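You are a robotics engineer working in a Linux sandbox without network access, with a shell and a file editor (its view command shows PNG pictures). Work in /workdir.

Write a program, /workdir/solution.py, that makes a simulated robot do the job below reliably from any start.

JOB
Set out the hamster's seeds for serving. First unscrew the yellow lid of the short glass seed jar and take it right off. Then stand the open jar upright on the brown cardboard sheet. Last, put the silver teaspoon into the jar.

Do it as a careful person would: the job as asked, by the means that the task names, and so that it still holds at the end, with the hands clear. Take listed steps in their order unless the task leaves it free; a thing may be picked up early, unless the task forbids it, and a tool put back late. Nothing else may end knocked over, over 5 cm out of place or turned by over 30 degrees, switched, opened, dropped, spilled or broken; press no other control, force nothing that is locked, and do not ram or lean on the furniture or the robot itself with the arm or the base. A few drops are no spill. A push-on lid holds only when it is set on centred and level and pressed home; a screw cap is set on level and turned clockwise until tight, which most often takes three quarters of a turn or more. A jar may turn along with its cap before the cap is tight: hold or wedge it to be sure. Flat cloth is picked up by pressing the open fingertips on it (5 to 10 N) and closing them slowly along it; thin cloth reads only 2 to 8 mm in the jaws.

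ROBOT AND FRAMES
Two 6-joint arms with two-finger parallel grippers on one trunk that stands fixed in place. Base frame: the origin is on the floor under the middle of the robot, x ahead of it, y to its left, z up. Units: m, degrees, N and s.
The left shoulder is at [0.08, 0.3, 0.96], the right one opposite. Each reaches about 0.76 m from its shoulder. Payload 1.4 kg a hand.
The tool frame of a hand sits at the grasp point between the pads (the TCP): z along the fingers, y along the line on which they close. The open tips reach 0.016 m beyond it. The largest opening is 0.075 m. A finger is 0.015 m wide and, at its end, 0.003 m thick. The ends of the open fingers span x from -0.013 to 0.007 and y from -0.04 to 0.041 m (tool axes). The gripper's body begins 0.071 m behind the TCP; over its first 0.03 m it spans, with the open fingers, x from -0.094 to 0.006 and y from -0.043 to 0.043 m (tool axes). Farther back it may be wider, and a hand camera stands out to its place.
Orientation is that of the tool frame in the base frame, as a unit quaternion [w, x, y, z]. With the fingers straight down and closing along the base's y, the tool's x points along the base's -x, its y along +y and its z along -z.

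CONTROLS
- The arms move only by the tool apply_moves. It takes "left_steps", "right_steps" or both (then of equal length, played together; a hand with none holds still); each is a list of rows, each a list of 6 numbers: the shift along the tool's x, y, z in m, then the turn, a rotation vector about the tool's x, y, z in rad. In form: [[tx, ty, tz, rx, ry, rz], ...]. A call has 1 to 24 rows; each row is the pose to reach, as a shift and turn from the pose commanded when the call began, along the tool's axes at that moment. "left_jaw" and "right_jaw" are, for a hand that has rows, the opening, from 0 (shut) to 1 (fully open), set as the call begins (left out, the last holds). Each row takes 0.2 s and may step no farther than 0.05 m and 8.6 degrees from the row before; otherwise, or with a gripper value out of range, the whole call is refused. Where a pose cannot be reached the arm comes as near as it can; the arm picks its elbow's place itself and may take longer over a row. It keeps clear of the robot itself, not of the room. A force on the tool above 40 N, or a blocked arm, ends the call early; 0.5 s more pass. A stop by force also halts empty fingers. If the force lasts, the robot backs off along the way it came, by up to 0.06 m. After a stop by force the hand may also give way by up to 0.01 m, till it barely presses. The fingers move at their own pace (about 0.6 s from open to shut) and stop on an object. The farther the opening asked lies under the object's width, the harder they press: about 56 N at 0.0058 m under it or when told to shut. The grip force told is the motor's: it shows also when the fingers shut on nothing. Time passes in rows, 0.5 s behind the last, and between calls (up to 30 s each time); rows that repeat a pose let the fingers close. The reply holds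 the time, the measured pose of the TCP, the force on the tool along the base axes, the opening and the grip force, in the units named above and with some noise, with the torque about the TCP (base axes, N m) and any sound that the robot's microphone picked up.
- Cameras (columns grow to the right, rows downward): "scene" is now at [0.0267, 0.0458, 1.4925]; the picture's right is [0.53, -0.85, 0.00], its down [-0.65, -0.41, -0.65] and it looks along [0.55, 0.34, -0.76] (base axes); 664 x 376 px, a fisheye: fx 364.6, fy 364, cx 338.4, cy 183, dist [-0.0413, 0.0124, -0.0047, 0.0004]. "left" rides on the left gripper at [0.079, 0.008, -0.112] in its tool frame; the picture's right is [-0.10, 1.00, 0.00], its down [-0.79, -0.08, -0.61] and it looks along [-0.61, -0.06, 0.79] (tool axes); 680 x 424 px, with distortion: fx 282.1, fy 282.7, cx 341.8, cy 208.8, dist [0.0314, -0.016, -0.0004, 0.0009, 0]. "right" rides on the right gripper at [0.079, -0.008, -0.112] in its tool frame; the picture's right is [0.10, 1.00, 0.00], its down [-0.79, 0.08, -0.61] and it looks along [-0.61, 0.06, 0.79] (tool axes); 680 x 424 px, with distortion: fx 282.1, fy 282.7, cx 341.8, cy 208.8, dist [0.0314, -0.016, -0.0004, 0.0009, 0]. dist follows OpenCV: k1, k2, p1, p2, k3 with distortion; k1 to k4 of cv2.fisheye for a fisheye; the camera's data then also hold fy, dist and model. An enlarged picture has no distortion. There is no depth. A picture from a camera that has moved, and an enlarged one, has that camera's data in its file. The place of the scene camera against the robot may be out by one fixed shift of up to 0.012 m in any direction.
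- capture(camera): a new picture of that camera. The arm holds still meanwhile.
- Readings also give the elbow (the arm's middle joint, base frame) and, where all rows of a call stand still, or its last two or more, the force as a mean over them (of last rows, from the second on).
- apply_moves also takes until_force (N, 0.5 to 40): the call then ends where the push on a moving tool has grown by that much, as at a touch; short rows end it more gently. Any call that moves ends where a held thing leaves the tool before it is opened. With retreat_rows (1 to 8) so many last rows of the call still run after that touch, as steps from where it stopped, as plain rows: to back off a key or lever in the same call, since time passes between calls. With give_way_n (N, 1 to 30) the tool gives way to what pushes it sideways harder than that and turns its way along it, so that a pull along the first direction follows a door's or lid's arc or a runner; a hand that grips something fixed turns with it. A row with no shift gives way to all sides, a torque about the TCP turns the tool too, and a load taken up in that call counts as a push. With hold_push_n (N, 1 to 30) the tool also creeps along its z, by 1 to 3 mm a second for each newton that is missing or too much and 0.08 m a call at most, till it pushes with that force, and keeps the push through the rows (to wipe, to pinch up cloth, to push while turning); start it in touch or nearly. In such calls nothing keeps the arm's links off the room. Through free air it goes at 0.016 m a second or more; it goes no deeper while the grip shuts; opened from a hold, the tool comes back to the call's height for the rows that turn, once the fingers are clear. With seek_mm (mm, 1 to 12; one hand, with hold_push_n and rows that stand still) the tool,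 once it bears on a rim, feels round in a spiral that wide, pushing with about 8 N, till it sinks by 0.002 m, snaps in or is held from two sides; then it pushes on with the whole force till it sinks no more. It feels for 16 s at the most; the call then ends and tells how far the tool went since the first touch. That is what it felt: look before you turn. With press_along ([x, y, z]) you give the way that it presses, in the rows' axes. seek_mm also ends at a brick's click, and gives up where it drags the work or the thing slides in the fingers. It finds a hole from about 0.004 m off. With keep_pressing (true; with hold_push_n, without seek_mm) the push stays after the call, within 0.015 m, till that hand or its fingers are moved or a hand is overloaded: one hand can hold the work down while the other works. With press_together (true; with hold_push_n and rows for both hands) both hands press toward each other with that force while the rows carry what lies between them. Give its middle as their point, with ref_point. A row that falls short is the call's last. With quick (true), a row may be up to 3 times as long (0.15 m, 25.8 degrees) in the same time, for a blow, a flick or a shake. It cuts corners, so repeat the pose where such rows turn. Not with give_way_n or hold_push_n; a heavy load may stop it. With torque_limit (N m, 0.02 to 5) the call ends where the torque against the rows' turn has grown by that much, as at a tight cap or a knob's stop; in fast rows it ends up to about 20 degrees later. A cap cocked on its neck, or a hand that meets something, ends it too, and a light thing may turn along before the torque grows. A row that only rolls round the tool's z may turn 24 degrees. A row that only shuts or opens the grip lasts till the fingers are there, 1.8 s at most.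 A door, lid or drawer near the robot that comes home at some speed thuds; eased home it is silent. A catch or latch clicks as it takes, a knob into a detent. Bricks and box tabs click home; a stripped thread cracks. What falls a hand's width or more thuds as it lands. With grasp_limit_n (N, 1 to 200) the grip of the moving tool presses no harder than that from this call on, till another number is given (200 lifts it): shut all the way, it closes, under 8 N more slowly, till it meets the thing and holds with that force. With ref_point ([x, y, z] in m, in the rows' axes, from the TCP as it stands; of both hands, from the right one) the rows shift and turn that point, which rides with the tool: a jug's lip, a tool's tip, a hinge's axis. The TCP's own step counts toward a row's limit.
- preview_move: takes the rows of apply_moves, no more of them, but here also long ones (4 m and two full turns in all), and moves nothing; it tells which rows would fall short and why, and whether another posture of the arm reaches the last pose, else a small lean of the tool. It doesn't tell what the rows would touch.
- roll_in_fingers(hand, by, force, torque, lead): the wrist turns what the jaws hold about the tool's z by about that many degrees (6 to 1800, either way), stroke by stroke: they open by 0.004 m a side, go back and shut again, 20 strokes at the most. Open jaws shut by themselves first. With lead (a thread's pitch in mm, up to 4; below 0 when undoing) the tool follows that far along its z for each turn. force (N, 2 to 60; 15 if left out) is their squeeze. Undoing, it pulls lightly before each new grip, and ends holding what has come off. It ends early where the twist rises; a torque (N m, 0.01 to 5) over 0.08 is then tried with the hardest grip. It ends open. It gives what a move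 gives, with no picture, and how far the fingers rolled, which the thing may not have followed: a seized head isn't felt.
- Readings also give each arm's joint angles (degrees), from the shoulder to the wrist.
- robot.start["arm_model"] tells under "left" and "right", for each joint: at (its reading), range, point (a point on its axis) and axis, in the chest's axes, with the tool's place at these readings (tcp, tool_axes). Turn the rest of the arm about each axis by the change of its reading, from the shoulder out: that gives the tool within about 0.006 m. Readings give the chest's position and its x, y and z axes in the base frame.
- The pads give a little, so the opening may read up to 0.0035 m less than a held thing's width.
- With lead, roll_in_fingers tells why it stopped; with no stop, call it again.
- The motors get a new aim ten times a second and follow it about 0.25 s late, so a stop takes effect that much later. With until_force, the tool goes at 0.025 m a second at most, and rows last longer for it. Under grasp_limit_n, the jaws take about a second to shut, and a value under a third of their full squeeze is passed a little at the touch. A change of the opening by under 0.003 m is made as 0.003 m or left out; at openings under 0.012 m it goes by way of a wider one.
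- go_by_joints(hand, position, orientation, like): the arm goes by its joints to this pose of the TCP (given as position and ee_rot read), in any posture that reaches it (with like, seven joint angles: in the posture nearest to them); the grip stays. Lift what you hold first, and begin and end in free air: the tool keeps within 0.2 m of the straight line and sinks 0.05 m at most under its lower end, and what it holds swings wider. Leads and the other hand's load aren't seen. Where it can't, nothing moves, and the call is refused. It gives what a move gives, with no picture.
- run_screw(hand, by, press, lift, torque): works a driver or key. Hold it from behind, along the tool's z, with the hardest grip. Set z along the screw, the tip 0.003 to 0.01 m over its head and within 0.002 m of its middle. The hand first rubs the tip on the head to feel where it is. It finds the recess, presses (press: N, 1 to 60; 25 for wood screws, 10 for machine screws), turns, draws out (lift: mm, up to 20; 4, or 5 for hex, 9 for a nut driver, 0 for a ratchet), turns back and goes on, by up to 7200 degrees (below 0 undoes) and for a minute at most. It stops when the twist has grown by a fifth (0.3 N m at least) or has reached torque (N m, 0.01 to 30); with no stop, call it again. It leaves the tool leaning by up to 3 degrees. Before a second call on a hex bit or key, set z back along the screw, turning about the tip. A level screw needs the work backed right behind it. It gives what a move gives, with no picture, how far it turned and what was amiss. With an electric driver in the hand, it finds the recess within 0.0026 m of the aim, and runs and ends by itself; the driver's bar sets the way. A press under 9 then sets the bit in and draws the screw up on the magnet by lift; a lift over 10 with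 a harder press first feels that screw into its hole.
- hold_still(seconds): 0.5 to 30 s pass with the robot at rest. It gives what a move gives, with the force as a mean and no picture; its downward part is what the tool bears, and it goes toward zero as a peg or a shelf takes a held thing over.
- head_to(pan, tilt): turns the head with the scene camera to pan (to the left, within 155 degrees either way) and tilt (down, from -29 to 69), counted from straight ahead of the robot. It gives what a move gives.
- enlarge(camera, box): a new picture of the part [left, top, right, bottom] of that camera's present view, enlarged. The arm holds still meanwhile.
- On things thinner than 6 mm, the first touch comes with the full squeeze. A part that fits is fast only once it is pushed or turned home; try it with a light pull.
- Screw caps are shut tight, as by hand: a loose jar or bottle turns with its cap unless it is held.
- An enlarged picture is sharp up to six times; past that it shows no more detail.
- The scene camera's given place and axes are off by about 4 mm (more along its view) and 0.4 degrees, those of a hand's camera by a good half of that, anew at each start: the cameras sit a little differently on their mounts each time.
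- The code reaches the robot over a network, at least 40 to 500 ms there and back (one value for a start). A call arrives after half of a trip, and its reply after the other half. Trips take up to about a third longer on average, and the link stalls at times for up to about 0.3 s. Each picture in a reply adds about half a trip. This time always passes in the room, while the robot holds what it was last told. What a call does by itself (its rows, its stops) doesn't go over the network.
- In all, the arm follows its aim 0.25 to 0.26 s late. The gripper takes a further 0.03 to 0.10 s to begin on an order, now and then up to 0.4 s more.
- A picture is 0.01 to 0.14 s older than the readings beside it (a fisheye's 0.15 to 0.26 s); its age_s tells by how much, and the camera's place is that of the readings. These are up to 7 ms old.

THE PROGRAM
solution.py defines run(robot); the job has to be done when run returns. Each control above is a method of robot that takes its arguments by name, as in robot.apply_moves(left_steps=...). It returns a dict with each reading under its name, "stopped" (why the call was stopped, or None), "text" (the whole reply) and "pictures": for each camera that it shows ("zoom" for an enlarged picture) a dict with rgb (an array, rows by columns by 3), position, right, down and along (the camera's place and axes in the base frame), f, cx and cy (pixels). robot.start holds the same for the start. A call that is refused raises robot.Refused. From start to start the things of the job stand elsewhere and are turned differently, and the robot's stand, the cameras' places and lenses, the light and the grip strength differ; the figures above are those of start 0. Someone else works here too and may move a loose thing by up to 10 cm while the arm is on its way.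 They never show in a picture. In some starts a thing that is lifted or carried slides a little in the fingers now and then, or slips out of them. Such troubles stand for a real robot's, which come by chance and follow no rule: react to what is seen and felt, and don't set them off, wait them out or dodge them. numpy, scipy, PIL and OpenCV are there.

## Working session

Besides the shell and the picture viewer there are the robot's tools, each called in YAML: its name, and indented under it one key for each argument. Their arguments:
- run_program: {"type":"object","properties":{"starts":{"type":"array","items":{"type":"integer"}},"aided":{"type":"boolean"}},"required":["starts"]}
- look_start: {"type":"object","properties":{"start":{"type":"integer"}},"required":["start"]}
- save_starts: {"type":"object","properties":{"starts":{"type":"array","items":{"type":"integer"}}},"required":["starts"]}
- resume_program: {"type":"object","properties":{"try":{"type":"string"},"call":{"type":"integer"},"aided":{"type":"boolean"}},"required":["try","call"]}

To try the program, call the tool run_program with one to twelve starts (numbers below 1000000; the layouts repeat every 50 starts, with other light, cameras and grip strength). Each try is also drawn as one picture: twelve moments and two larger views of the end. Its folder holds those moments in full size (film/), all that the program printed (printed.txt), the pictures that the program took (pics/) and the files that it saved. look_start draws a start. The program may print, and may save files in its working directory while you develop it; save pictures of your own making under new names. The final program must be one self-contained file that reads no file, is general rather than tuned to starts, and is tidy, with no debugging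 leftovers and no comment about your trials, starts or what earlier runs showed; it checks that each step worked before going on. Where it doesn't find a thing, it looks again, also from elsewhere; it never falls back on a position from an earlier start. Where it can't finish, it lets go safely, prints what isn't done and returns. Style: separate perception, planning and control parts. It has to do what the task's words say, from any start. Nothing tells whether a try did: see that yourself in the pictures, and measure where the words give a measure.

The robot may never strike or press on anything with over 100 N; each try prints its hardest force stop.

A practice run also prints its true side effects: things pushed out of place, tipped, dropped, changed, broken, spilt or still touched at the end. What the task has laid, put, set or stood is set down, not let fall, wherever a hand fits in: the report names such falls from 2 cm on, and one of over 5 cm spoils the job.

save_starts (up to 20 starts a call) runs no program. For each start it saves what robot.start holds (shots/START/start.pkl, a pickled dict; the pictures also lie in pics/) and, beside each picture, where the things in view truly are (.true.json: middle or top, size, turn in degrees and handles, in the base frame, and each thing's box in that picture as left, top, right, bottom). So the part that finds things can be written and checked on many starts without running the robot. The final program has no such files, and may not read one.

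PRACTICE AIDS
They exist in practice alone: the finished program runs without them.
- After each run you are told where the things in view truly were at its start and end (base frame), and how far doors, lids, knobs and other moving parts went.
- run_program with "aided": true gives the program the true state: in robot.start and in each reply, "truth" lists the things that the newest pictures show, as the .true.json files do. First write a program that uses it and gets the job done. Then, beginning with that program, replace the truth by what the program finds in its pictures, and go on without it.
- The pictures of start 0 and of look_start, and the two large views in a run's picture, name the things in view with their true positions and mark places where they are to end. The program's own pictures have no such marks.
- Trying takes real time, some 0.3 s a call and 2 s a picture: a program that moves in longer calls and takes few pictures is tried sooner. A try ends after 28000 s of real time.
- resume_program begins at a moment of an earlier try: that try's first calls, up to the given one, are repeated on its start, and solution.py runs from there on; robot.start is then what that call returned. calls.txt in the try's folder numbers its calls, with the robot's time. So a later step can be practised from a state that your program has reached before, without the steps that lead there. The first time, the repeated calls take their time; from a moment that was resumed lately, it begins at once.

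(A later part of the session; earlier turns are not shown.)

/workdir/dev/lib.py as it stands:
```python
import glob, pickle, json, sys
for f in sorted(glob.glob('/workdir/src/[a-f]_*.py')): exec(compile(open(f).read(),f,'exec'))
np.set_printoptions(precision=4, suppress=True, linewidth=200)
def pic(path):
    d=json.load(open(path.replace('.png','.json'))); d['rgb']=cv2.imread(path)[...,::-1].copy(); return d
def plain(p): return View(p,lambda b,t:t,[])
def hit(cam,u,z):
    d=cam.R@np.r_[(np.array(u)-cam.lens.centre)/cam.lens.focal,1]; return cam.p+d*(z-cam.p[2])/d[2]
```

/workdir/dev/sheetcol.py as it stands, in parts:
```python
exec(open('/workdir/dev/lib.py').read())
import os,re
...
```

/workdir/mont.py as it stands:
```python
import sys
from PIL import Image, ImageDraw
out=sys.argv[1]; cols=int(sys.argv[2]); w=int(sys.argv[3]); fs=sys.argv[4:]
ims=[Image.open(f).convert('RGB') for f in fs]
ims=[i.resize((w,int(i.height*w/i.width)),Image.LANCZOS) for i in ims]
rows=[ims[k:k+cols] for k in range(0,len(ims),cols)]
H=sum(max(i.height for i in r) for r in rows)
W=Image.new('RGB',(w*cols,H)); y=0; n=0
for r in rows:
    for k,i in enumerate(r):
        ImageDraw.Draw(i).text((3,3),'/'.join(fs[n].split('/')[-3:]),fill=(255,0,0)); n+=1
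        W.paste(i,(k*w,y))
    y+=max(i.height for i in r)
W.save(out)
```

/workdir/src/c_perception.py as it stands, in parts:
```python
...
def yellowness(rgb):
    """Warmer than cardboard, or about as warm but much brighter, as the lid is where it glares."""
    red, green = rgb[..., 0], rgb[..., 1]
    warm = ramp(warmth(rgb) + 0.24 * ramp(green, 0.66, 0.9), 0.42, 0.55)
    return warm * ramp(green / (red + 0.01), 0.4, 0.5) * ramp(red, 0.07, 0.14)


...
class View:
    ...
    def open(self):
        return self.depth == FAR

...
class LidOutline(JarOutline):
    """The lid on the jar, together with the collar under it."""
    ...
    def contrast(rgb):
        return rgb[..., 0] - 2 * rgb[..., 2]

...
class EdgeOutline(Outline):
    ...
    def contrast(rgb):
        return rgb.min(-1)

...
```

run_program:
  starts: [212,213,214,215,216,217,218,219,220,221,222,223]
  aided: true

```text
start 212: the program ran to its end; ended at 513 s after 298 calls; force stops 0; side effects: none; picture: runs/036_start212/film.png
truly, at the start (base frame, m): seed jar middle [0.574, -0.046, 0.799], turned -92.0 degrees; cardboard offcut middle [0.482, 0.267, 0.752], turned 82.0 degrees; teaspoon middle [0.495, 0.092, 0.757], turned -169.0 degrees; seed jar lid middle [0.574, -0.046, 0.844], turned -92.0 degrees; lantern switch middle [0.712, 0.27, 0.798], turned to -11.0 degrees (shut -11.0, open 11.0); speed dial middle [0.712, 0.363, 0.802], turned to 0.0 degrees (shut -120.0, open 120.0); water dish middle [0.7, 0.18, 0.765], turned -90.0 degrees; lap reset button middle [0.764, 0.284, 0.814], slid to -0.0 (shut 0.0, open 0.002); sponge middle [0.7, 0.07, 0.766]
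truly, at the end (base frame, m): seed jar middle [0.49, 0.269, 0.803], turned -56.0 degrees; cardboard offcut middle [0.484, 0.267, 0.752], turned 82.0 degrees; teaspoon middle [0.49, 0.266, 0.83], turned 95.0 degrees
truly, parts that move: lantern switch turns from -11 (shut) to 11 (open) degrees: -11 at the start, -11 to -11 on the way, -11 at the end; speed dial turns from -120 (shut) to 120 (open) degrees: 0 at the start, 0 to 0 on the way, 0 at the end; lap reset button slides from 0 (shut) to 2 (open) mm: -0 at the start, -0 to -0 on the way, -0 at the end; direction lever turns from -24 (shut) to 24 (open) degrees: -24 at the start, -24 to -24 on the way, -24 at the end; spray bottle trigger turns from 0 (shut) to 20 (open) degrees: -0 at the start, -0 to -0 on the way, -0 at the end; belt switch turns from -11 (shut) to 11 (open) degrees: -11 at the start, -11 to -11 on the way, -11 at the end
Starting over, as the right arm was stopped: stopped in row 7 (right hand): the held thing left the tool; the commanded pose is now the measured one.
Starting over, as the jar has slid in the fingers.
Starting over, as the spoon slipped out of the left hand.
Done: the open jar stands on the cardboard sheet with the teaspoon in it.

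start 213: the program ran to its end; ended at 356 s after 218 calls; force stops 0; side effects: none; picture: runs/036_start213/film.png
truly, at the start (base frame, m): seed jar middle [0.493, -0.2, 0.799], turned 130.0 degrees; cardboard offcut middle [0.54, 0.168, 0.752], turned -160.0 degrees; teaspoon middle [0.406, 0.018, 0.757], turned -113.0 degrees; seed jar lid middle [0.493, -0.2, 0.844], turned 130.0 degrees; belt switch middle [0.712, 0.318, 0.798], turned to -11.0 degrees (shut -11.0, open 11.0); speed dial middle [0.712, 0.263, 0.802], turned to 0.0 degrees (shut -120.0, open 120.0); direction lever middle [0.704, 0.211, 0.814], turned to -24.0 degrees (shut -24.0, open 24.0); lantern switch middle [0.712, 0.17, 0.798], turned to -11.0 degrees (shut -11.0, open 11.0); lap reset button middle [0.764, 0.184, 0.814], slid to -0.0 (shut 0.0, open 0.002); water dish middle [0.7, 0.08, 0.765], turned -90.0 degrees; sponge middle [0.7, -0.03, 0.766]
truly, at the end (base frame, m): seed jar middle [0.541, 0.167, 0.803], turned 172.0 degrees; cardboard offcut middle [0.541, 0.168, 0.752], turned -160.0 degrees; teaspoon middle [0.539, 0.153, 0.832], turned 92.0 degrees
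truly, parts that move: belt switch turns from -11 (shut) to 11 (open) degrees: -11 at the start, -11 to -11 on the way, -11 at the end; speed dial turns from -120 (shut) to 120 (open) degrees: 0 at the start, 0 to 0 on the way, 0 at the end; direction lever turns from -24 (shut) to 24 (open) degrees: -24 at the start, -24 to -24 on the way, -24 at the end; lantern switch turns from -11 (shut) to 11 (open) degrees: -11 at the start, -11 to -11 on the way, -11 at the end; lap reset button slides from 0 (shut) to 2 (open) mm: -0 at the start, -0 to -0 on the way, -0 at the end; spray bottle trigger turns from 0 (shut) to 20 (open) degrees: -0 at the start, -0 to -0 on the way, -0 at the end
Starting over, as the spoon is not where it was.
Done: the open jar stands on the cardboard sheet with the teaspoon in it.

start 214: the program ran to its end; ended at 299 s after 187 calls; force stops 0; side effects: none; picture: runs/036_start214/film.png
truly, at the start (base frame, m): seed jar middle [0.537, -0.095, 0.799], turned -6.0 degrees; cardboard offcut middle [0.459, 0.119, 0.752], turned -30.0 degrees; teaspoon middle [0.431, -0.132, 0.757], turned 63.0 degrees; seed jar lid middle [0.537, -0.095, 0.844], turned -6.0 degrees; direction lever middle [0.654, 0.261, 0.814], turned to -24.0 degrees (shut -24.0, open 24.0); speed dial middle [0.662, 0.313, 0.802], turned to 0.0 degrees (shut -120.0, open 120.0); lantern switch middle [0.662, 0.22, 0.798], turned to -11.0 degrees (shut -11.0, open 11.0); water dish middle [0.65, 0.13, 0.765], turned -90.0 degrees; sponge middle [0.65, 0.02, 0.766]; dusting brush middle [0.83, 0.302, 0.831], turned -91.0 degrees; brush pot middle [0.83, 0.32, 0.793], turned -90.0 degrees
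truly, at the end (base frame, m): seed jar middle [0.458, 0.117, 0.803], turned 25.0 degrees; cardboard offcut middle [0.459, 0.119, 0.752], turned -30.0 degrees; teaspoon middle [0.447, 0.112, 0.832], turned 27.0 degrees; seed jar lid middle [0.366, -0.064, 0.757], turned -109.0 degrees; belt switch middle [0.662, 0.368, 0.798], turned to -11.0 degrees (shut -11.0, open 11.0); speed dial middle [0.662, 0.313, 0.802], turned to 0.0 degrees (shut -120.0, open 120.0); direction lever middle [0.654, 0.261, 0.814], turned to -24.0 degrees (shut -24.0, open 24.0)
truly, parts that move: direction lever turns from -24 (shut) to 24 (open) degrees: -24 at the start, -24 to -24 on the way, -24 at the end; speed dial turns from -120 (shut) to 120 (open) degrees: 0 at the start, 0 to 0 on the way, 0 at the end; lantern switch turns from -11 (shut) to 11 (open) degrees: -11 at the start, -11 to -11 on the way, -11 at the end; belt switch turns from -11 (shut) to 11 (open) degrees: -11 at the start, -11 to -11 on the way, -11 at the end; spray bottle trigger turns from 0 (shut) to 20 (open) degrees: -0 at the start, -0 to -0 on the way, -0 at the end; lap reset button slides from 0 (shut) to 2 (open) mm: -0 at the start, -0 to -0 on the way, -0 at the end
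Done: the open jar stands on the cardboard sheet with the teaspoon in it.

start 215: the program ran to its end; ended at 396 s after 238 calls; force stops 0; side effects: none; picture: runs/036_start215/film.png
truly, at the start (base frame, m): seed jar middle [0.599, -0.177, 0.799], turned 97.0 degrees; cardboard offcut middle [0.434, 0.099, 0.752], turned 146.0 degrees; teaspoon middle [0.474, -0.098, 0.757], turned -154.0 degrees; seed jar lid middle [0.599, -0.177, 0.844], turned 97.0 degrees; speed dial middle [0.712, 0.263, 0.802], turned to 0.0 degrees (shut -120.0, open 120.0); direction lever middle [0.704, 0.211, 0.814], turned to -24.0 degrees (shut -24.0, open 24.0); lantern switch middle [0.712, 0.17, 0.798], turned to -11.0 degrees (shut -11.0, open 11.0); lap reset button middle [0.764, 0.184, 0.814], slid to -0.0 (shut 0.0, open 0.002); water dish middle [0.7, 0.08, 0.765], turned -90.0 degrees; sponge middle [0.7, -0.03, 0.766]
truly, at the end (base frame, m): seed jar middle [0.438, 0.105, 0.803], turned 133.0 degrees; cardboard offcut middle [0.434, 0.099, 0.752], turned 146.0 degrees; teaspoon middle [0.443, 0.117, 0.83], turned -122.0 degrees
truly, parts that move: speed dial turns from -120 (shut) to 120 (open) degrees: 0 at the start, 0 to 0 on the way, 0 at the end; direction lever turns from -24 (shut) to 24 (open) degrees: -24 at the start, -24 to -24 on the way, -24 at the end; lantern switch turns from -11 (shut) to 11 (open) degrees: -11 at the start, -11 to -11 on the way, -11 at the end; lap reset button slides from 0 (shut) to 2 (open) mm: -0 at the start, -0 to -0 on the way, -0 at the end; spray bottle trigger turns from 0 (shut) to 20 (open) degrees: -0 at the start, -0 to -0 on the way, -0 at the end; belt switch turns from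 -11 (shut) to 11 (open) degrees: -11 at the start, -11 to -11 on the way, -11 at the end
Done: the open jar stands on the cardboard sheet with the teaspoon in it.

start 216: the program ran to its end; ended at 347 s after 220 calls; force stops 0; side effects: none; picture: runs/036_start216/film.png
truly, at the start (base frame, m): seed jar middle [0.551, -0.1, 0.799], turned -124.0 degrees; cardboard offcut middle [0.491, 0.156, 0.752], turned -7.0 degrees; teaspoon middle [0.471, -0.012, 0.757], turned -6.0 degrees; seed jar lid middle [0.551, -0.1, 0.844], turned -124.0 degrees; lantern switch middle [0.662, 0.27, 0.798], turned to -11.0 degrees (shut -11.0, open 11.0); speed dial middle [0.662, 0.363, 0.802], turned to 0.0 degrees (shut -120.0, open 120.0); belt switch middle [0.662, 0.418, 0.798], turned to -11.0 degrees (shut -11.0, open 11.0); water dish middle [0.65, 0.18, 0.765], turned -90.0 degrees; sponge middle [0.65, 0.07, 0.766]; dusting brush middle [0.83, 0.352, 0.831], turned -91.0 degrees; brush pot middle [0.83, 0.37, 0.793], turned -90.0 degrees
truly, at the end (base frame, m): seed jar middle [0.492, 0.157, 0.803], turned -103.0 degrees; cardboard offcut middle [0.491, 0.156, 0.752], turned -7.0 degrees; teaspoon middle [0.489, 0.15, 0.83], turned 48.0 degrees; seed jar lid middle [0.416, -0.095, 0.757], turned 164.0 degrees; belt switch middle [0.662, 0.418, 0.798], turned to -11.0 degrees (shut -11.0, open 11.0); direction lever middle [0.654, 0.311, 0.814], turned to -24.0 degrees (shut -24.0, open 24.0); speed dial middle [0.662, 0.363, 0.802], turned to 0.0 degrees (shut -120.0, open 120.0); lantern switch middle [0.662, 0.27, 0.798], turned to -11.0 degrees (shut -11.0, open 11.0)
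truly, parts that move: lantern switch turns from -11 (shut) to 11 (open) degrees: -11 at the start, -11 to -11 on the way, -11 at the end; speed dial turns from -120 (shut) to 120 (open) degrees: 0 at the start, 0 to 0 on the way, 0 at the end; belt switch turns from -11 (shut) to 11 (open) degrees: -11 at the start, -11 to -11 on the way, -11 at the end; direction lever turns from -24 (shut) to 24 (open) degrees: -24 at the start, -24 to -24 on the way, -24 at the end; spray bottle trigger turns from 0 (shut) to 20 (open) degrees: -0 at the start, -0 to -0 on the way, -0 at the end; lap reset button slides from 0 (shut) to 2 (open) mm: -0 at the start, -0 to -0 on the way, -0 at the end
Starting over, as the jar slipped out of the right hand.
Starting over, as the jar slipped out of the left hand.
Starting over, as the jar slipped out of the left hand.
Done: the open jar stands on the cardboard sheet with the teaspoon in it.

start 217: the program ran to its end; ended at 302 s after 193 calls; force stops 0; side effects: none; picture: runs/036_start217/film.png
truly, at the start (base frame, m): seed jar middle [0.521, -0.203, 0.799], turned -161.0 degrees; cardboard offcut middle [0.498, 0.196, 0.752], turned -39.0 degrees; teaspoon middle [0.377, 0.02, 0.757], turned 104.0 degrees; seed jar lid middle [0.521, -0.203, 0.844], turned -161.0 degrees; belt switch middle [0.662, 0.318, 0.798], turned to -11.0 degrees (shut -11.0, open 11.0); speed dial middle [0.662, 0.263, 0.802], turned to 0.0 degrees (shut -120.0, open 120.0); direction lever middle [0.654, 0.211, 0.814], turned to -24.0 degrees (shut -24.0, open 24.0); lantern switch middle [0.662, 0.17, 0.798], turned to -11.0 degrees (shut -11.0, open 11.0); lap reset button middle [0.714, 0.184, 0.814], slid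 to -0.0 (shut 0.0, open 0.002); water dish middle [0.65, 0.08, 0.765], turned -90.0 degrees; sponge middle [0.65, -0.03, 0.766]; dusting brush middle [0.83, 0.252, 0.831], turned -91.0 degrees
truly, at the end (base frame, m): seed jar middle [0.496, 0.2, 0.803], turned -114.0 degrees; cardboard offcut middle [0.498, 0.196, 0.752], turned -39.0 degrees; teaspoon middle [0.497, 0.188, 0.828], turned 117.0 degrees; seed jar lid middle [0.404, -0.164, 0.757], turned 146.0 degrees; belt switch middle [0.662, 0.318, 0.798], turned to -11.0 degrees (shut -11.0, open 11.0)
truly, parts that move: belt switch turns from -11 (shut) to 11 (open) degrees: -11 at the start, -11 to -11 on the way, -11 at the end; speed dial turns from -120 (shut) to 120 (open) degrees: 0 at the start, 0 to 0 on the way, 0 at the end; direction lever turns from -24 (shut) to 24 (open) degrees: -24 at the start, -24 to -24 on the way, -24 at the end; lantern switch turns from -11 (shut) to 11 (open) degrees: -11 at the start, -11 to -11 on the way, -11 at the end; lap reset button slides from 0 (shut) to 2 (open) mm: -0 at the start, -0 to -0 on the way, -0 at the end; spray bottle trigger turns from 0 (shut) to 20 (open) degrees: -0 at the start, -0 to -0 on the way, -0 at the end
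Done: the open jar stands on the cardboard sheet with the teaspoon in it.

start 218: the program ran to its end; ended at 507 s after 319 calls; force stops 0; side effects: none; picture: runs/036_start218/film.png
truly, at the start (base frame, m): seed jar middle [0.586, -0.041, 0.799], turned -92.0 degrees; cardboard offcut middle [0.472, 0.167, 0.752], turned -172.0 degrees; teaspoon middle [0.474, -0.147, 0.757], turned 67.0 degrees; seed jar lid middle [0.586, -0.041, 0.844], turned -92.0 degrees; speed dial middle [0.712, 0.313, 0.802], turned to 0.0 degrees (shut -120.0, open 120.0); lantern switch middle [0.712, 0.22, 0.798], turned to -11.0 degrees (shut -11.0, open 11.0); water dish middle [0.7, 0.13, 0.765], turned -90.0 degrees; lap reset button middle [0.764, 0.234, 0.814], slid to -0.0 (shut 0.0, open 0.002); sponge middle [0.7, 0.02, 0.766]
truly, at the end (base frame, m): seed jar middle [0.476, 0.167, 0.803], turned -73.0 degrees; cardboard offcut middle [0.476, 0.165, 0.752], turned -171.0 degrees; teaspoon middle [0.478, 0.154, 0.833], turned 110.0 degrees; seed jar lid middle [0.424, -0.035, 0.757], turned 179.0 degrees
truly, parts that move: speed dial turns from -120 (shut) to 120 (open) degrees: 0 at the start, 0 to 0 on the way, 0 at the end; lantern switch turns from -11 (shut) to 11 (open) degrees: -11 at the start, -11 to -11 on the way, -11 at the end; lap reset button slides from 0 (shut) to 2 (open) mm: -0 at the start, -0 to -0 on the way, -0 at the end; direction lever turns from -24 (shut) to 24 (open) degrees: -24 at the start, -24 to -24 on the way, -24 at the end; belt switch turns from -11 (shut) to 11 (open) degrees: -11 at the start, -11 to -11 on the way, -11 at the end; spray bottle trigger turns from 0 (shut) to 20 (open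) degrees: -0 at the start, -0 to -0 on the way, -0 at the end
Starting over, as the spoon slipped out of the left hand.
Starting over, as the spoon slipped out of the left hand.
Starting over, as the jar is not where it was.
Done: the open jar stands on the cardboard sheet with the teaspoon in it.

start 219: the program ran to its end; ended at 641 s after 348 calls; force stops 0; side effects: none; picture: runs/036_start219/film.png
truly, at the start (base frame, m): seed jar middle [0.541, -0.115, 0.799], turned 128.0 degrees; cardboard offcut middle [0.569, 0.222, 0.752], turned -56.0 degrees; teaspoon middle [0.437, 0.055, 0.757], turned -95.0 degrees; seed jar lid middle [0.541, -0.115, 0.844], turned 128.0 degrees; direction lever middle [0.704, 0.261, 0.814], turned to -24.0 degrees (shut -24.0, open 24.0); speed dial middle [0.712, 0.313, 0.802], turned to 0.0 degrees (shut -120.0, open 120.0); lantern switch middle [0.712, 0.22, 0.798], turned to -11.0 degrees (shut -11.0, open 11.0); water dish middle [0.7, 0.13, 0.765], turned -90.0 degrees; lap reset button middle [0.764, 0.234, 0.814], slid to -0.0 (shut 0.0, open 0.002); sponge middle [0.7, 0.02, 0.766]
truly, at the end (base frame, m): seed jar middle [0.578, 0.221, 0.803], turned 160.0 degrees; cardboard offcut middle [0.574, 0.223, 0.752], turned -54.0 degrees; teaspoon middle [0.569, 0.214, 0.829], turned 40.0 degrees
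truly, parts that move: direction lever turns from -24 (shut) to 24 (open) degrees: -24 at the start, -24 to -24 on the way, -24 at the end; speed dial turns from -120 (shut) to 120 (open) degrees: 0 at the start, 0 to 0 on the way, 0 at the end; lantern switch turns from -11 (shut) to 11 (open) degrees: -11 at the start, -11 to -11 on the way, -11 at the end; lap reset button slides from 0 (shut) to 2 (open) mm: -0 at the start, -0 to -0 on the way, -0 at the end; spray bottle trigger turns from 0 (shut) to 20 (open) degrees: -0 at the start, -0 to -0 on the way, -0 at the end; belt switch turns from -11 (shut) to 11 (open) degrees: -11 at the start, -11 to -11 on the way, -11 at the end
Starting over, as the spoon is not where it was.
Starting over, as the spoon slipped out of the left hand.
Starting over, as the spoon slipped out of the right hand.
Starting over, as the spoon slipped out of the left hand.
Done: the open jar stands on the cardboard sheet with the teaspoon in it.

start 220: the program ran to its end; ended at 474 s after 267 calls; force stops 0; side effects: none; picture: runs/036_start220/film.png
truly, at the start (base frame, m): seed jar middle [0.531, -0.108, 0.799], turned 13.0 degrees; cardboard offcut middle [0.619, 0.277, 0.752], turned 46.0 degrees; teaspoon middle [0.671, -0.064, 0.757], turned -115.0 degrees; seed jar lid middle [0.531, -0.108, 0.844], turned 13.0 degrees; direction lever middle [0.754, 0.311, 0.814], turned to -24.0 degrees (shut -24.0, open 24.0); lantern switch middle [0.762, 0.27, 0.798], turned to -11.0 degrees (shut -11.0, open 11.0); speed dial middle [0.762, 0.363, 0.802], turned to 0.0 degrees (shut -120.0, open 120.0); water dish middle [0.75, 0.18, 0.765], turned -90.0 degrees; belt switch middle [0.762, 0.418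, 0.798], turned to -11.0 degrees (shut -11.0, open 11.0); lap reset button middle [0.814, 0.284, 0.814], slid to -0.0 (shut 0.0, open 0.002); sponge middle [0.75, 0.07, 0.766]
truly, at the end (base frame, m): seed jar middle [0.62, 0.282, 0.803], turned 21.0 degrees; cardboard offcut middle [0.619, 0.277, 0.752], turned 45.0 degrees; teaspoon middle [0.671, -0.064, 0.757], turned -115.0 degrees; seed jar lid middle [0.499, 0.123, 0.757], turned -62.0 degrees
truly, parts that move: direction lever turns from -24 (shut) to 24 (open) degrees: -24 at the start, -24 to -24 on the way, -24 at the end; lantern switch turns from -11 (shut) to 11 (open) degrees: -11 at the start, -11 to -11 on the way, -11 at the end; speed dial turns from -120 (shut) to 120 (open) degrees: 0 at the start, 0 to 0 on the way, 0 at the end; belt switch turns from -11 (shut) to 11 (open) degrees: -11 at the start, -11 to -11 on the way, -11 at the end; lap reset button slides from 0 (shut) to 2 (open) mm: -0 at the start, -0 to -0 on the way, -0 at the end; spray bottle trigger turns from 0 (shut) to 20 (open) degrees: -0 at the start, -0 to -0 on the way, -0 at the end
Starting over, as the spoon is not where it was.
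Starting over, as the spoon is not where it was.
Starting over, as the spoon is not where it was.
Starting over, as the spoon is not where it was.
Starting over, as the spoon is not where it was.
Starting over, as the spoon is not where it was.
Starting over, as the spoon is not where it was.
Starting over, as the spoon is not where it was.
Starting over, as the spoon is not where it was.
Starting over, as the spoon is not where it was.
Starting over, as the spoon is not where it was.
Starting over, as the spoon is not where it was.
Starting over, as the spoon is not where it was.
Starting over, as the spoon is not where it was.
Not finished: the spoon is not in the jar.

start 221: the program ran to its end; ended at 355 s after 207 calls; force stops 0; side effects: none; picture: runs/036_start221/film.png
truly, at the start (base frame, m): seed jar middle [0.601, -0.131, 0.799], turned -111.0 degrees; cardboard offcut middle [0.553, 0.196, 0.752], turned 98.0 degrees; teaspoon middle [0.545, 0.064, 0.757], turned -15.0 degrees; seed jar lid middle [0.601, -0.131, 0.844], turned -111.0 degrees; direction lever middle [0.704, 0.261, 0.814], turned to -24.0 degrees (shut -24.0, open 24.0); speed dial middle [0.712, 0.313, 0.802], turned to 0.0 degrees (shut -120.0, open 120.0); lantern switch middle [0.712, 0.22, 0.798], turned to -11.0 degrees (shut -11.0, open 11.0); water dish middle [0.7, 0.13, 0.765], turned -90.0 degrees; lap reset button middle [0.764, 0.234, 0.814], slid to -0.0 (shut 0.0, open 0.002); sponge middle [0.7, 0.02, 0.766]
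truly, at the end (base frame, m): seed jar middle [0.558, 0.196, 0.803], turned -82.0 degrees; cardboard offcut middle [0.553, 0.196, 0.752], turned 98.0 degrees; teaspoon middle [0.564, 0.183, 0.833], turned 134.0 degrees
truly, parts that move: direction lever turns from -24 (shut) to 24 (open) degrees: -24 at the start, -24 to -24 on the way, -24 at the end; speed dial turns from -120 (shut) to 120 (open) degrees: 0 at the start, 0 to 0 on the way, 0 at the end; lantern switch turns from -11 (shut) to 11 (open) degrees: -11 at the start, -11 to -11 on the way, -11 at the end; lap reset button slides from 0 (shut) to 2 (open) mm: -0 at the start, -0 to -0 on the way, -0 at the end; spray bottle trigger turns from 0 (shut) to 20 (open) degrees: -0 at the start, -0 to -0 on the way, -0 at the end; belt switch turns from -11 (shut) to 11 (open) degrees: -11 at the start, -11 to -11 on the way, -11 at the end
Done: the open jar stands on the cardboard sheet with the teaspoon in it.

start 222: the program ran to its end; ended at 417 s after 238 calls; force stops 0; side effects: none; picture: runs/036_start222/film.png
truly, at the start (base frame, m): seed jar middle [0.416, -0.164, 0.799], turned -22.0 degrees; cardboard offcut middle [0.48, 0.15, 0.752], turned 49.0 degrees; teaspoon middle [0.441, 0.02, 0.757], turned 24.0 degrees; seed jar lid middle [0.416, -0.164, 0.844], turned -22.0 degrees; belt switch middle [0.662, 0.318, 0.798], turned to -11.0 degrees (shut -11.0, open 11.0); speed dial middle [0.662, 0.263, 0.802], turned to 0.0 degrees (shut -120.0, open 120.0); direction lever middle [0.654, 0.211, 0.814], turned to -24.0 degrees (shut -24.0, open 24.0); lantern switch middle [0.662, 0.17, 0.798], turned to -11.0 degrees (shut -11.0, open 11.0); lap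 reset button middle [0.714, 0.184, 0.814], slid to -0.0 (shut 0.0, open 0.002); water dish middle [0.65, 0.08, 0.765], turned -90.0 degrees; sponge middle [0.65, -0.03, 0.766]; cardboard mini crate middle [0.704, 0.58, 0.763], turned -54.0 degrees; dusting brush middle [0.83, 0.252, 0.831], turned -91.0 degrees; brush pot middle [0.83, 0.27, 0.793], turned -90.0 degrees
truly, at the end (base frame, m): seed jar middle [0.48, 0.152, 0.803], turned 6.0 degrees; cardboard offcut middle [0.48, 0.15, 0.752], turned 49.0 degrees; teaspoon middle [0.479, 0.14, 0.828], turned 99.0 degrees; seed jar lid middle [0.385, -0.131, 0.757], turned -99.0 degrees; belt switch middle [0.662, 0.318, 0.798], turned to -11.0 degrees (shut -11.0, open 11.0)
truly, parts that move: belt switch turns from -11 (shut) to 11 (open) degrees: -11 at the start, -11 to -11 on the way, -11 at the end; speed dial turns from -120 (shut) to 120 (open) degrees: 0 at the start, 0 to 0 on the way, 0 at the end; direction lever turns from -24 (shut) to 24 (open) degrees: -24 at the start, -24 to -24 on the way, -24 at the end; lantern switch turns from -11 (shut) to 11 (open) degrees: -11 at the start, -11 to -11 on the way, -11 at the end; lap reset button slides from 0 (shut) to 2 (open) mm: -0 at the start, -0 to -0 on the way, -0 at the end; spray bottle trigger turns from 0 (shut) to 20 (open) degrees: -0 at the start, -0 to -0 on the way, -0 at the end
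Done: the open jar stands on the cardboard sheet with the teaspoon in it.

start 223: the program ran to its end; ended at 325 s after 199 calls; force stops 0; side effects: none; picture: runs/036_start223/film.png
truly, at the start (base frame, m): seed jar middle [0.467, -0.137, 0.799], turned 81.0 degrees; cardboard offcut middle [0.524, 0.154, 0.752], turned 166.0 degrees; teaspoon middle [0.428, -0.019, 0.757], turned -178.0 degrees; seed jar lid middle [0.467, -0.137, 0.844], turned 81.0 degrees; speed dial middle [0.712, 0.313, 0.802], turned to 0.0 degrees (shut -120.0, open 120.0); belt switch middle [0.712, 0.368, 0.798], turned to -11.0 degrees (shut -11.0, open 11.0); lantern switch middle [0.712, 0.22, 0.798], turned to -11.0 degrees (shut -11.0, open 11.0); water dish middle [0.7, 0.13, 0.765], turned -90.0 degrees; lap reset button middle [0.764, 0.234, 0.814], slid to -0.0 (shut 0.0, open 0.002); sponge middle [0.7, 0.02, 0.766]
truly, at the end (base frame, m): seed jar middle [0.53, 0.151, 0.803], turned 115.0 degrees; cardboard offcut middle [0.524, 0.154, 0.752], turned 166.0 degrees; teaspoon middle [0.526, 0.164, 0.834], turned -79.0 degrees
truly, parts that move: speed dial turns from -120 (shut) to 120 (open) degrees: 0 at the start, 0 to 0 on the way, 0 at the end; belt switch turns from -11 (shut) to 11 (open) degrees: -11 at the start, -11 to -11 on the way, -11 at the end; lantern switch turns from -11 (shut) to 11 (open) degrees: -11 at the start, -11 to -11 on the way, -11 at the end; lap reset button slides from 0 (shut) to 2 (open) mm: -0 at the start, -0 to -0 on the way, -0 at the end; spray bottle trigger turns from 0 (shut) to 20 (open) degrees: -0 at the start, -0 to -0 on the way, -0 at the end; direction lever turns from -24 (shut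) to 24 (open) degrees: -24 at the start, -24 to -24 on the way, -24 at the end
Done: the open jar stands on the cardboard sheet with the teaspoon in it.
```

```bash
cd /workdir; grep -n 'spoon' runs/036_start220/log.txt | grep -v ': #' | grep -v '!! move' | cut -c1-150 | head -40; echo; grep -B12 -A2 -m1 '^!! .*jar is not where' runs/036_start218/log.txt | sed 's/ T[-0-9.]* / /' | cut -c1-170
```

```text
10:note spoon [672 -60] y250 score 0.73 err[1 4] y-115
11:spoon#8 scene score 0.90 spoon[670 -62] err[-1 2] y248 moved[-2 -2] 
107:note spoon [670 -54] y250 score 0.71 err[-1 10] y-115
108:spoon#82 scene score 0.88 spoon[668 -55] err[-3 9] y250 moved[-2 -1] 
172:note spoon [664 -52] y245 score 0.84 err[-7 12] y-115
173:spoon#131 scene score 0.90 spoon[662 -53] err[-9 11] y247 moved[-2 -1] 
174:== move_spoon ('right', np.float64(0.005), -15, 46, True)
175:== take_spoon ('right', np.float64(0.005), -15, 46, True)
178:spoon#134 right score 0.40 spoon[662 -53] err[-9 11] y247 moved[0 0] hand[0 0 0]
181:spoon#137 right score 0.22 spoon[662 -53] err[-9 11] y247 moved[0 0] hand[0 0 0]
182:!! take_spoon the spoon is not where it was
195:note spoon [664 -52] y245 score 0.84 err[-7 12] y-115
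196:spoon#144 scene score 0.90 spoon[662 -53] err[-9 11] y247 moved[-2 -1] 
197:== move_spoon ('right', np.float64(-0.02), -15, 43, True)
198:== take_spoon ('right', np.float64(-0.02), -15, 43, True)
201:spoon#147 right score 0.37 spoon[662 -53] err[-9 11] y247 moved[0 0] hand[0 0 0]
204:spoon#150 right score 0.03 spoon[662 -53] err[-9 11] y247 moved[0 0] hand[0 0 0]
205:!! take_spoon the spoon is not where it was
218:note spoon [664 -52] y245 score 0.83 err[-7 12] y-115
219:spoon#157 scene score 0.90 spoon[663 -51] err[-8 13] y247 moved[-1 1] 
220:== move_spoon ('right', np.float64(0.005), -15, 43, True)
221:== take_spoon ('right', np.float64(0.005), -15, 43, True)
224:spoon#160 right score 0.34 spoon[663 -51] err[-8 13] y247 moved[0 0] hand[0 0 0]
225:!! take_spoon the spoon is not where it was
235:note spoon [664 -52] y245 score 0.84 err[-7 12] y-115
236:spoon#165 scene score 0.90 spoon[663 -51] err[-8 13] y247 moved[-1 1] 
237:== move_spoon ('right', np.float64(0.038), 0, 46, True)
238:== take_spoon ('right', np.float64(0.038), 0, 46, True)
241:spoon#168 right score 0.37 spoon[663 -51] err[-8 13] y247 moved[0 0] hand[0 0 0]
247:spoon#173 right score 0.25 spoon[663 -51] err[-8 13] y247 moved[0 0] hand[0 0 0]
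248:!! take_spoon the spoon is not where it was
261:note spoon [664 -52] y245 score 0.83 err[-7 12] y-115
262:spoon#180 scene score 0.90 spoon[663 -51] err[-8 13] y247 moved[-1 1] 
263:== move_spoon ('right', np.float64(0.038), 0, 43, True)
264:== take_spoon ('right', np.float64(0.038), 0, 43, True)
267:spoon#183 right score 0.33 spoon[663 -51] err[-8 13] y247 moved[0 0] hand[0 0 0]
268:!! take_spoon the spoon is not where it was
278:note spoon [664 -52] y245 score 0.84 err[-7 12] y-115
279:spoon#188 scene score 0.90 spoon[663 -51] err[-8 13] y247 moved[-1 1] 
280:== move_spoon ('right', np.float64(-0.02), -30, 46, True)

 #267 410s L=4 p[437 87 768] d[1 -1 -2] h30 F[-4 3 4] w39.9 spoon[472 110 759]y37t18  
 #268 411s L=3 p[437 86 768] d[1 -1 -2] h30 F[-4 3 7] w39.9 spoon[473 110 759]y37t18  
 #269 412s L=3 p[439 87 767] d[1 -1 -2] h30 F[-4 3 8] w39.9 spoon[473 110 759]y36t18  
-> lower True
 #270 416s L=2 L_jaw=0.0 gl=20.0 p[446 81 764] d[1 -1 -2] h30 F[-2 0 4] w1.8 spoon[478 106 763]y41t90  
 #271 418s L=6 p[439 82 790] d[1 -1 -2] h30 F[2 -2 -3] w1.8 spoon[471 106 786]y40t91  
== aim_spoon
 #272 424s L=24 p[457 135 1015] d[1 1 1] h81 F[-7 -1 -4] w1.8 jar[476 167 803]y-73t0 spoon[467 139 976]y55t78  
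 #273 426s L=9 p[476 170 990] d[2 2 1] h96 F[2 -1 1] w1.8 jar[476 167 803]y-73t0 spoon[469 160 950]y177t100  
 #274 428s L=2 p[474 169 986] d[2 2 1] h96 F[4 1 -1] w1.8 jar[476 167 803]y-73t0 spoon[468 160 945]y176t100  
settled 1 near0.003 [1 -1 -1] a0.7
look#275 scene s0.3 sheet0.00 jar0.17 table0.92 jar[474 166] err[-2 -1]  {'sheet': False, 'jar': False, 'table': True}
!! aim_spoon the jar is not where it was
!! insert_spoon the jar is not where it was
== withdraw
```

```bash
cd /workdir/runs/036_start220; python3 /workdir/mont.py /tmp/m.png 2 680 v134_right.jpg v137_right.jpg v147_right.jpg v131_scene.jpg; ls pics | sed -n '1,200p' | grep right.png | tr '\n' ' '
```

```text
000_right.png 013_right.png 015_right.png 019_right.png 161_right.png 165_right.png 175_right.png 179_right.png 189_right.png 198_right.png 204_right.png 214_right.png 222_right.png 230_right.png 238_right.png 246_right.png 254_right.png 262_right.png 265_right.png 276_right.png 
```

View /tmp/m.png

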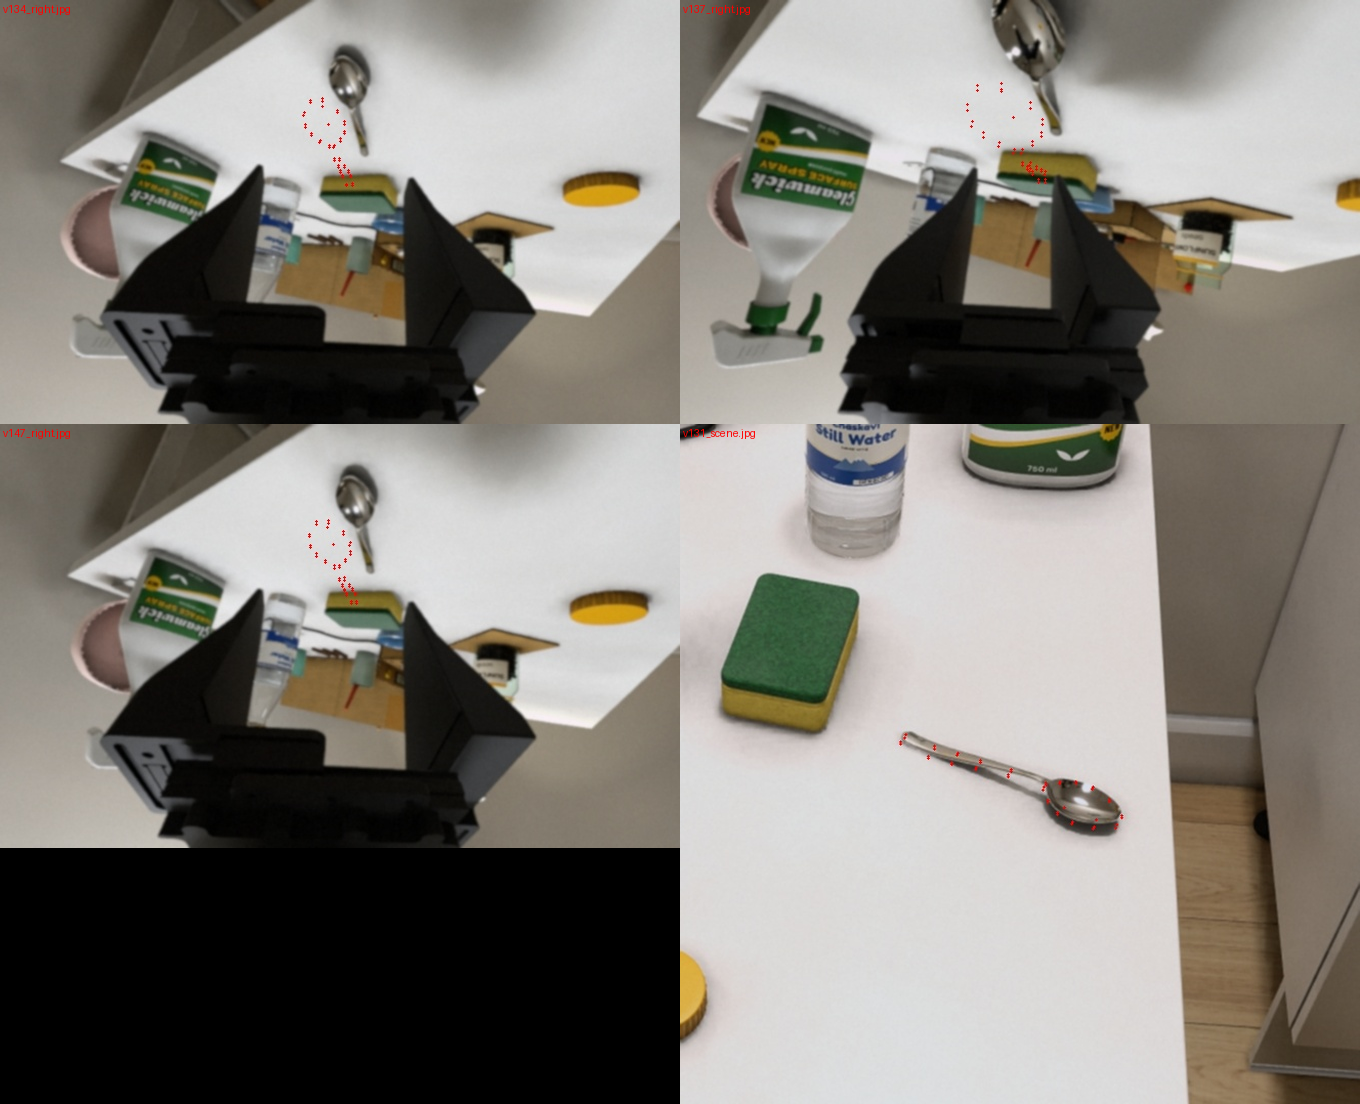

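```bash
cd /workdir/runs/036_start220; sed -n '1,45p;172,182p' log.txt | sed 's/ T[-0-9.]* / /; s/ lid\[.*//' | cut -c1-150; cat pics/161_right.json; python3 /workdir/mont.py /tmp/m.png 3 520 v01[0-9]_right.jpg
```

```text
== withdraw
 #1 2s L=9 p[269 420 949] d[-2 -1 -3] h-0 F[5 1 1] w75.1 jar[531 -108 799]y13t0
 #2 5s R=8 p[270 -400 949] d[-2 1 -3] h-0 F[3 1 0] w75.1 jar[531 -108 799]y13t0
== survey
 #3 6shead_to pan=5 tilt=57 p[270 -400 949] d[-2 1 -3] h-0 F[3 0 0] w75.1 jar[531 -108 799]y13t0
note jar [530 -108] y0 score 0.88 err[-1 0] y13
note sheet [615 273] y48 score 0.79 err[-4 -4] y46
look#6 scene s0.9 sheet1.00 jar0.97 table1.00 table0.95 jar[532 -110] err[1 -2]  
look#7 scene s1.3 jar0.85 table1.00 table0.95 jar[532 -110] err[1 -2]  
note spoon [672 -60] y250 score 0.73 err[1 4] y-115
spoon#8 scene score 0.90 spoon[670 -62] err[-1 2] y248 moved[-2 -2] 
== open_jar
   plan at [532 -110] inland [110 52] (84, 22, -95, -35)
== approach ('right', 84, 6, np.float64(0.026))
 #9 16s R=24 p[515 -198 893] d[-3 -0 -9] h84 F[-6 4 2] w75.1 jar[531 -108 799]y13t0
 #10 17s R=2 p[524 -190 891] d[-3 -0 -9] h84 F[4 -3 -1] w75.1 jar[531 -108 799]y13t0
look#11 right s1.5 jar0.52 jar[533 -108] err[2 -0]  
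 #12 20s R=8 p[525 -187 785] d[0 -2 2] h84 F[-3 1 2] w75.1 jar[531 -108 799]y13t0
look#13 right s6.9 jar0.61 jar[533 -108] err[2 -0]  {'jar': False}
look#14 scene s0.3 jar0.85 table1.00 table0.95 jar[533 -108] err[2 -0]  
 #15 23s R=3 p[522 -159 772] d[-1 -2 1] h85 F[5 -2 -4] w75.1 jar[531 -108 799]y13t0
look#16 right s4.3 jar0.50 jar[537 -104] err[6 4]  
 #17 25s R=4 p[531 -155 778] d[-14 -2 -4] h84 F[0 0 -2] w75.1 jar[531 -108 799]y13t0
settled 1 near0.0015 [-0 2 1] a0.6
 #18 27s R=6 p[537 -107 775] d[-18 -4 -8] h84 F[-4 -1 2] w75.1 jar[542 -91 799]y-13t0
 #19 28s R=2 p[538 -107 774] d[-18 -4 -9] h84 F[-1 -1 2] w75.1 jar[543 -91 799]y-13t0
 #20 29s R=2 p[538 -108 772] d[-18 -4 -9] h84 F[1 -2 2] w75.1 jar[543 -91 799]y-14t0
settled 2 near0.002 [1 -0 -0] a0.4
 #21 31s R=2 R_jaw=0.0 gl=200.0 p[537 -107 772] d[-18 -4 -9] h84 F[-2 0 4] w65.6 jar[545 -90 800]y-13t2
look#22 scene s3.2 jar0.85 table1.00 table0.73 jar[550 -86] err[5 4]  
== approach ('left', np.float64(-65.0), 22, np.float64(0.099))
 #23 37s L=22 p[493 24 907] d[-4 2 -12] h-65 F[1 1 1] w75.1 jar[545 -90 800]y-13t2
look#24 left s1.5 jar0.65 table0.85 jar[548 -84] err[3 6]  
 #25 39s L=4 p[512 -11 877] d[4 6 -14] h-65 F[-4 3 2] w75.1 jar[545 -90 800]y-13t2
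look#26 left s1.6 jar0.54 table0.71 jar[546 -82] err[1 8]  
 #27 41s L=3 p[523 -39 866] d[4 8 -13] h-66 F[-5 2 2] w75.1 jar[545 -90 800]y-13t2
look#28 left s1.0 jar0.46 table0.71 jar[545 -81] err[-0 9]  
 #29 42s L=2 p[525 -38 866] d[4 8 -13] h-65 F[1 0 2] w75.1 jar[545 -90 800]y-13t3
settled 1 near0.0015 [1 -1 1] a0.6
 #30 44s L=6 p[544 -80 848] d[4 9 -15] h-65 F[-3 3 2] w75.1 jar[545 -90 800]y-13t3
 #31 46s L=2 p[544 -79 846] d[4 9 -15] h-65 F[-4 3 1] w75.1 jar[545 -90 800]y-13t3
settled 1 near0.002 [1 -1 0] a0.4
== unscrew
 #32 48s L=8 p[545 -78 846] d[3 8 -15] h-95 F[-10 2 2] w75.1 jar[545 -90 800]y-13t3
 #33 49s L=2 L_jaw=0.0 gl=200.0 p[544 -78 846] d[3 8 -15] h-95 F[-3 1 2] w54.8 jar[546 -90 800]y-14t3
note spoon [664 -52] y245 score 0.84 err[-7 12] y-115
spoon#131 scene score 0.90 spoon[662 -53] err[-9 11] y247 moved[-2 -1] 
== move_spoon ('right', np.float64(0.005), -15, 46, True)
== take_spoon ('right', np.float64(0.005), -15, 46, True)
 #132 217s R=2 R_jaw=1.0 gl=200.0 p[264 -399 945] d[1 15 -13] h1 F[0 0 0] w75.1 spoon[671 -64 757]y-115t0  
 #133 222s R=20 p[607 -122 831] d[-14 10 -24] h52 F[-4 -1 -1] w75.1 spoon[671 -64 757]y-115t0  
spoon#134 right score 0.40 spoon[662 -53] err[-9 11] y247 moved[0 0] hand[0 0 0]
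 #135 223s R=2 R_jaw=0.53 gl=200.0 p[609 -121 831] d[-14 10 -24] h52 F[-4 -1 0] w40.0 spoon[671 -64 757]y-115t0  
 #136 225s R=6 p[653 -68 781] d[-17 8 -27] h52 F[5 2 1] w40.0 spoon[671 -64 757]y-115t0  
spoon#137 right score 0.22 spoon[662 -53] err[-9 11] y247 moved[0 0] hand[0 0 0]
!! take_spoon the spoon is not where it was
{"position": [0.5387, -0.2294, 0.9079], "right": [-0.7902, 0.5982, -0.1331], "down": [0.1163, 0.3596, 0.9258], "along": [0.6017, 0.7162, -0.3537], "f": 282.1, "cx": 341.8, "cy": 208.8, "fy": 282.7, "dist": [0.0314, -0.016, -0.0004, 0.0009, 0], "model": "radial", "age_s": 0.105}
```

View /tmp/m.png

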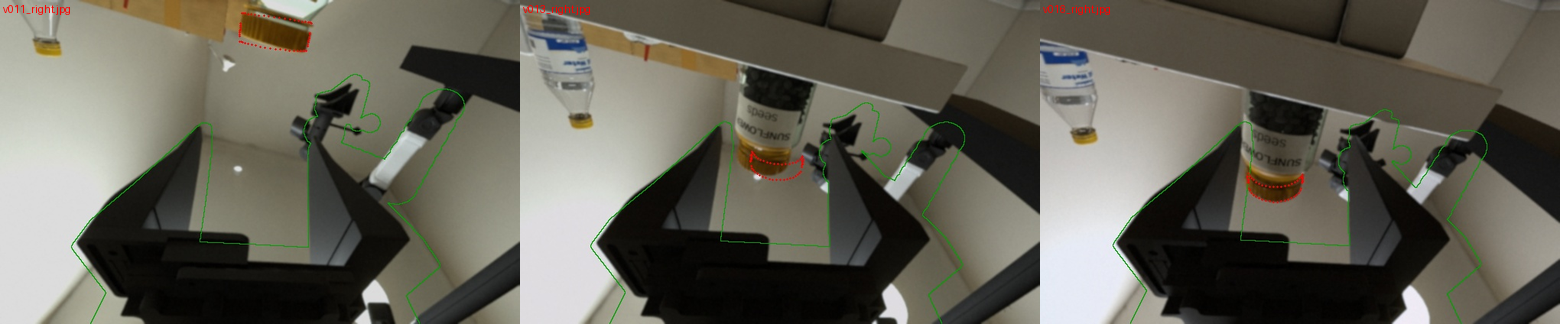

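```bash
cd /workdir/runs/036_start220; python3 - <<'EOF'
exec(open('/workdir/dev/lib.py').read())
out=[]
for n,v,(x,y) in (('013','v011',(280,0)),('015','v013',(255,160)),('019','v016',(230,190))):
    p=pic(f'pics/{n}_right.png'); V=plain(p)
    a=cv2.imread(v+'_right.jpg')[y:y+100,x:x+160]
    m=np.repeat((yellowness(V.rgb)[y:y+100,x:x+160,None]*255).astype(np.uint8),3,2)
    c=LidOutline.contrast(V.rgb)[y:y+100,x:x+160,None]; c=np.repeat(np.clip(128+c*120,0,255).astype(np.uint8),3,2)
    out.append(np.hstack([a,m,c]))
cv2.imwrite('/tmp/m.png',cv2.resize(np.vstack(out),None,fx=3,fy=3,interpolation=cv2.INTER_CUBIC))
EOF
cd /workdir; grep -h '^look#.* \(left\|right\) s' runs/029*/log.txt runs/03[0-6]*/log.txt | grep 'jar0\|jar1' | awk '{s=substr($3,2)+0; b=int(s); n[b]++} END{for(k=0;k<12;k++) printf "s%d:%d ",k,n[k]; print ""}'
```

```text
s0:324 s1:517 s2:166 s3:37 s4:12 s5:2 s6:1 s7:1 s8:0 s9:0 s10:0 s11:0 
```

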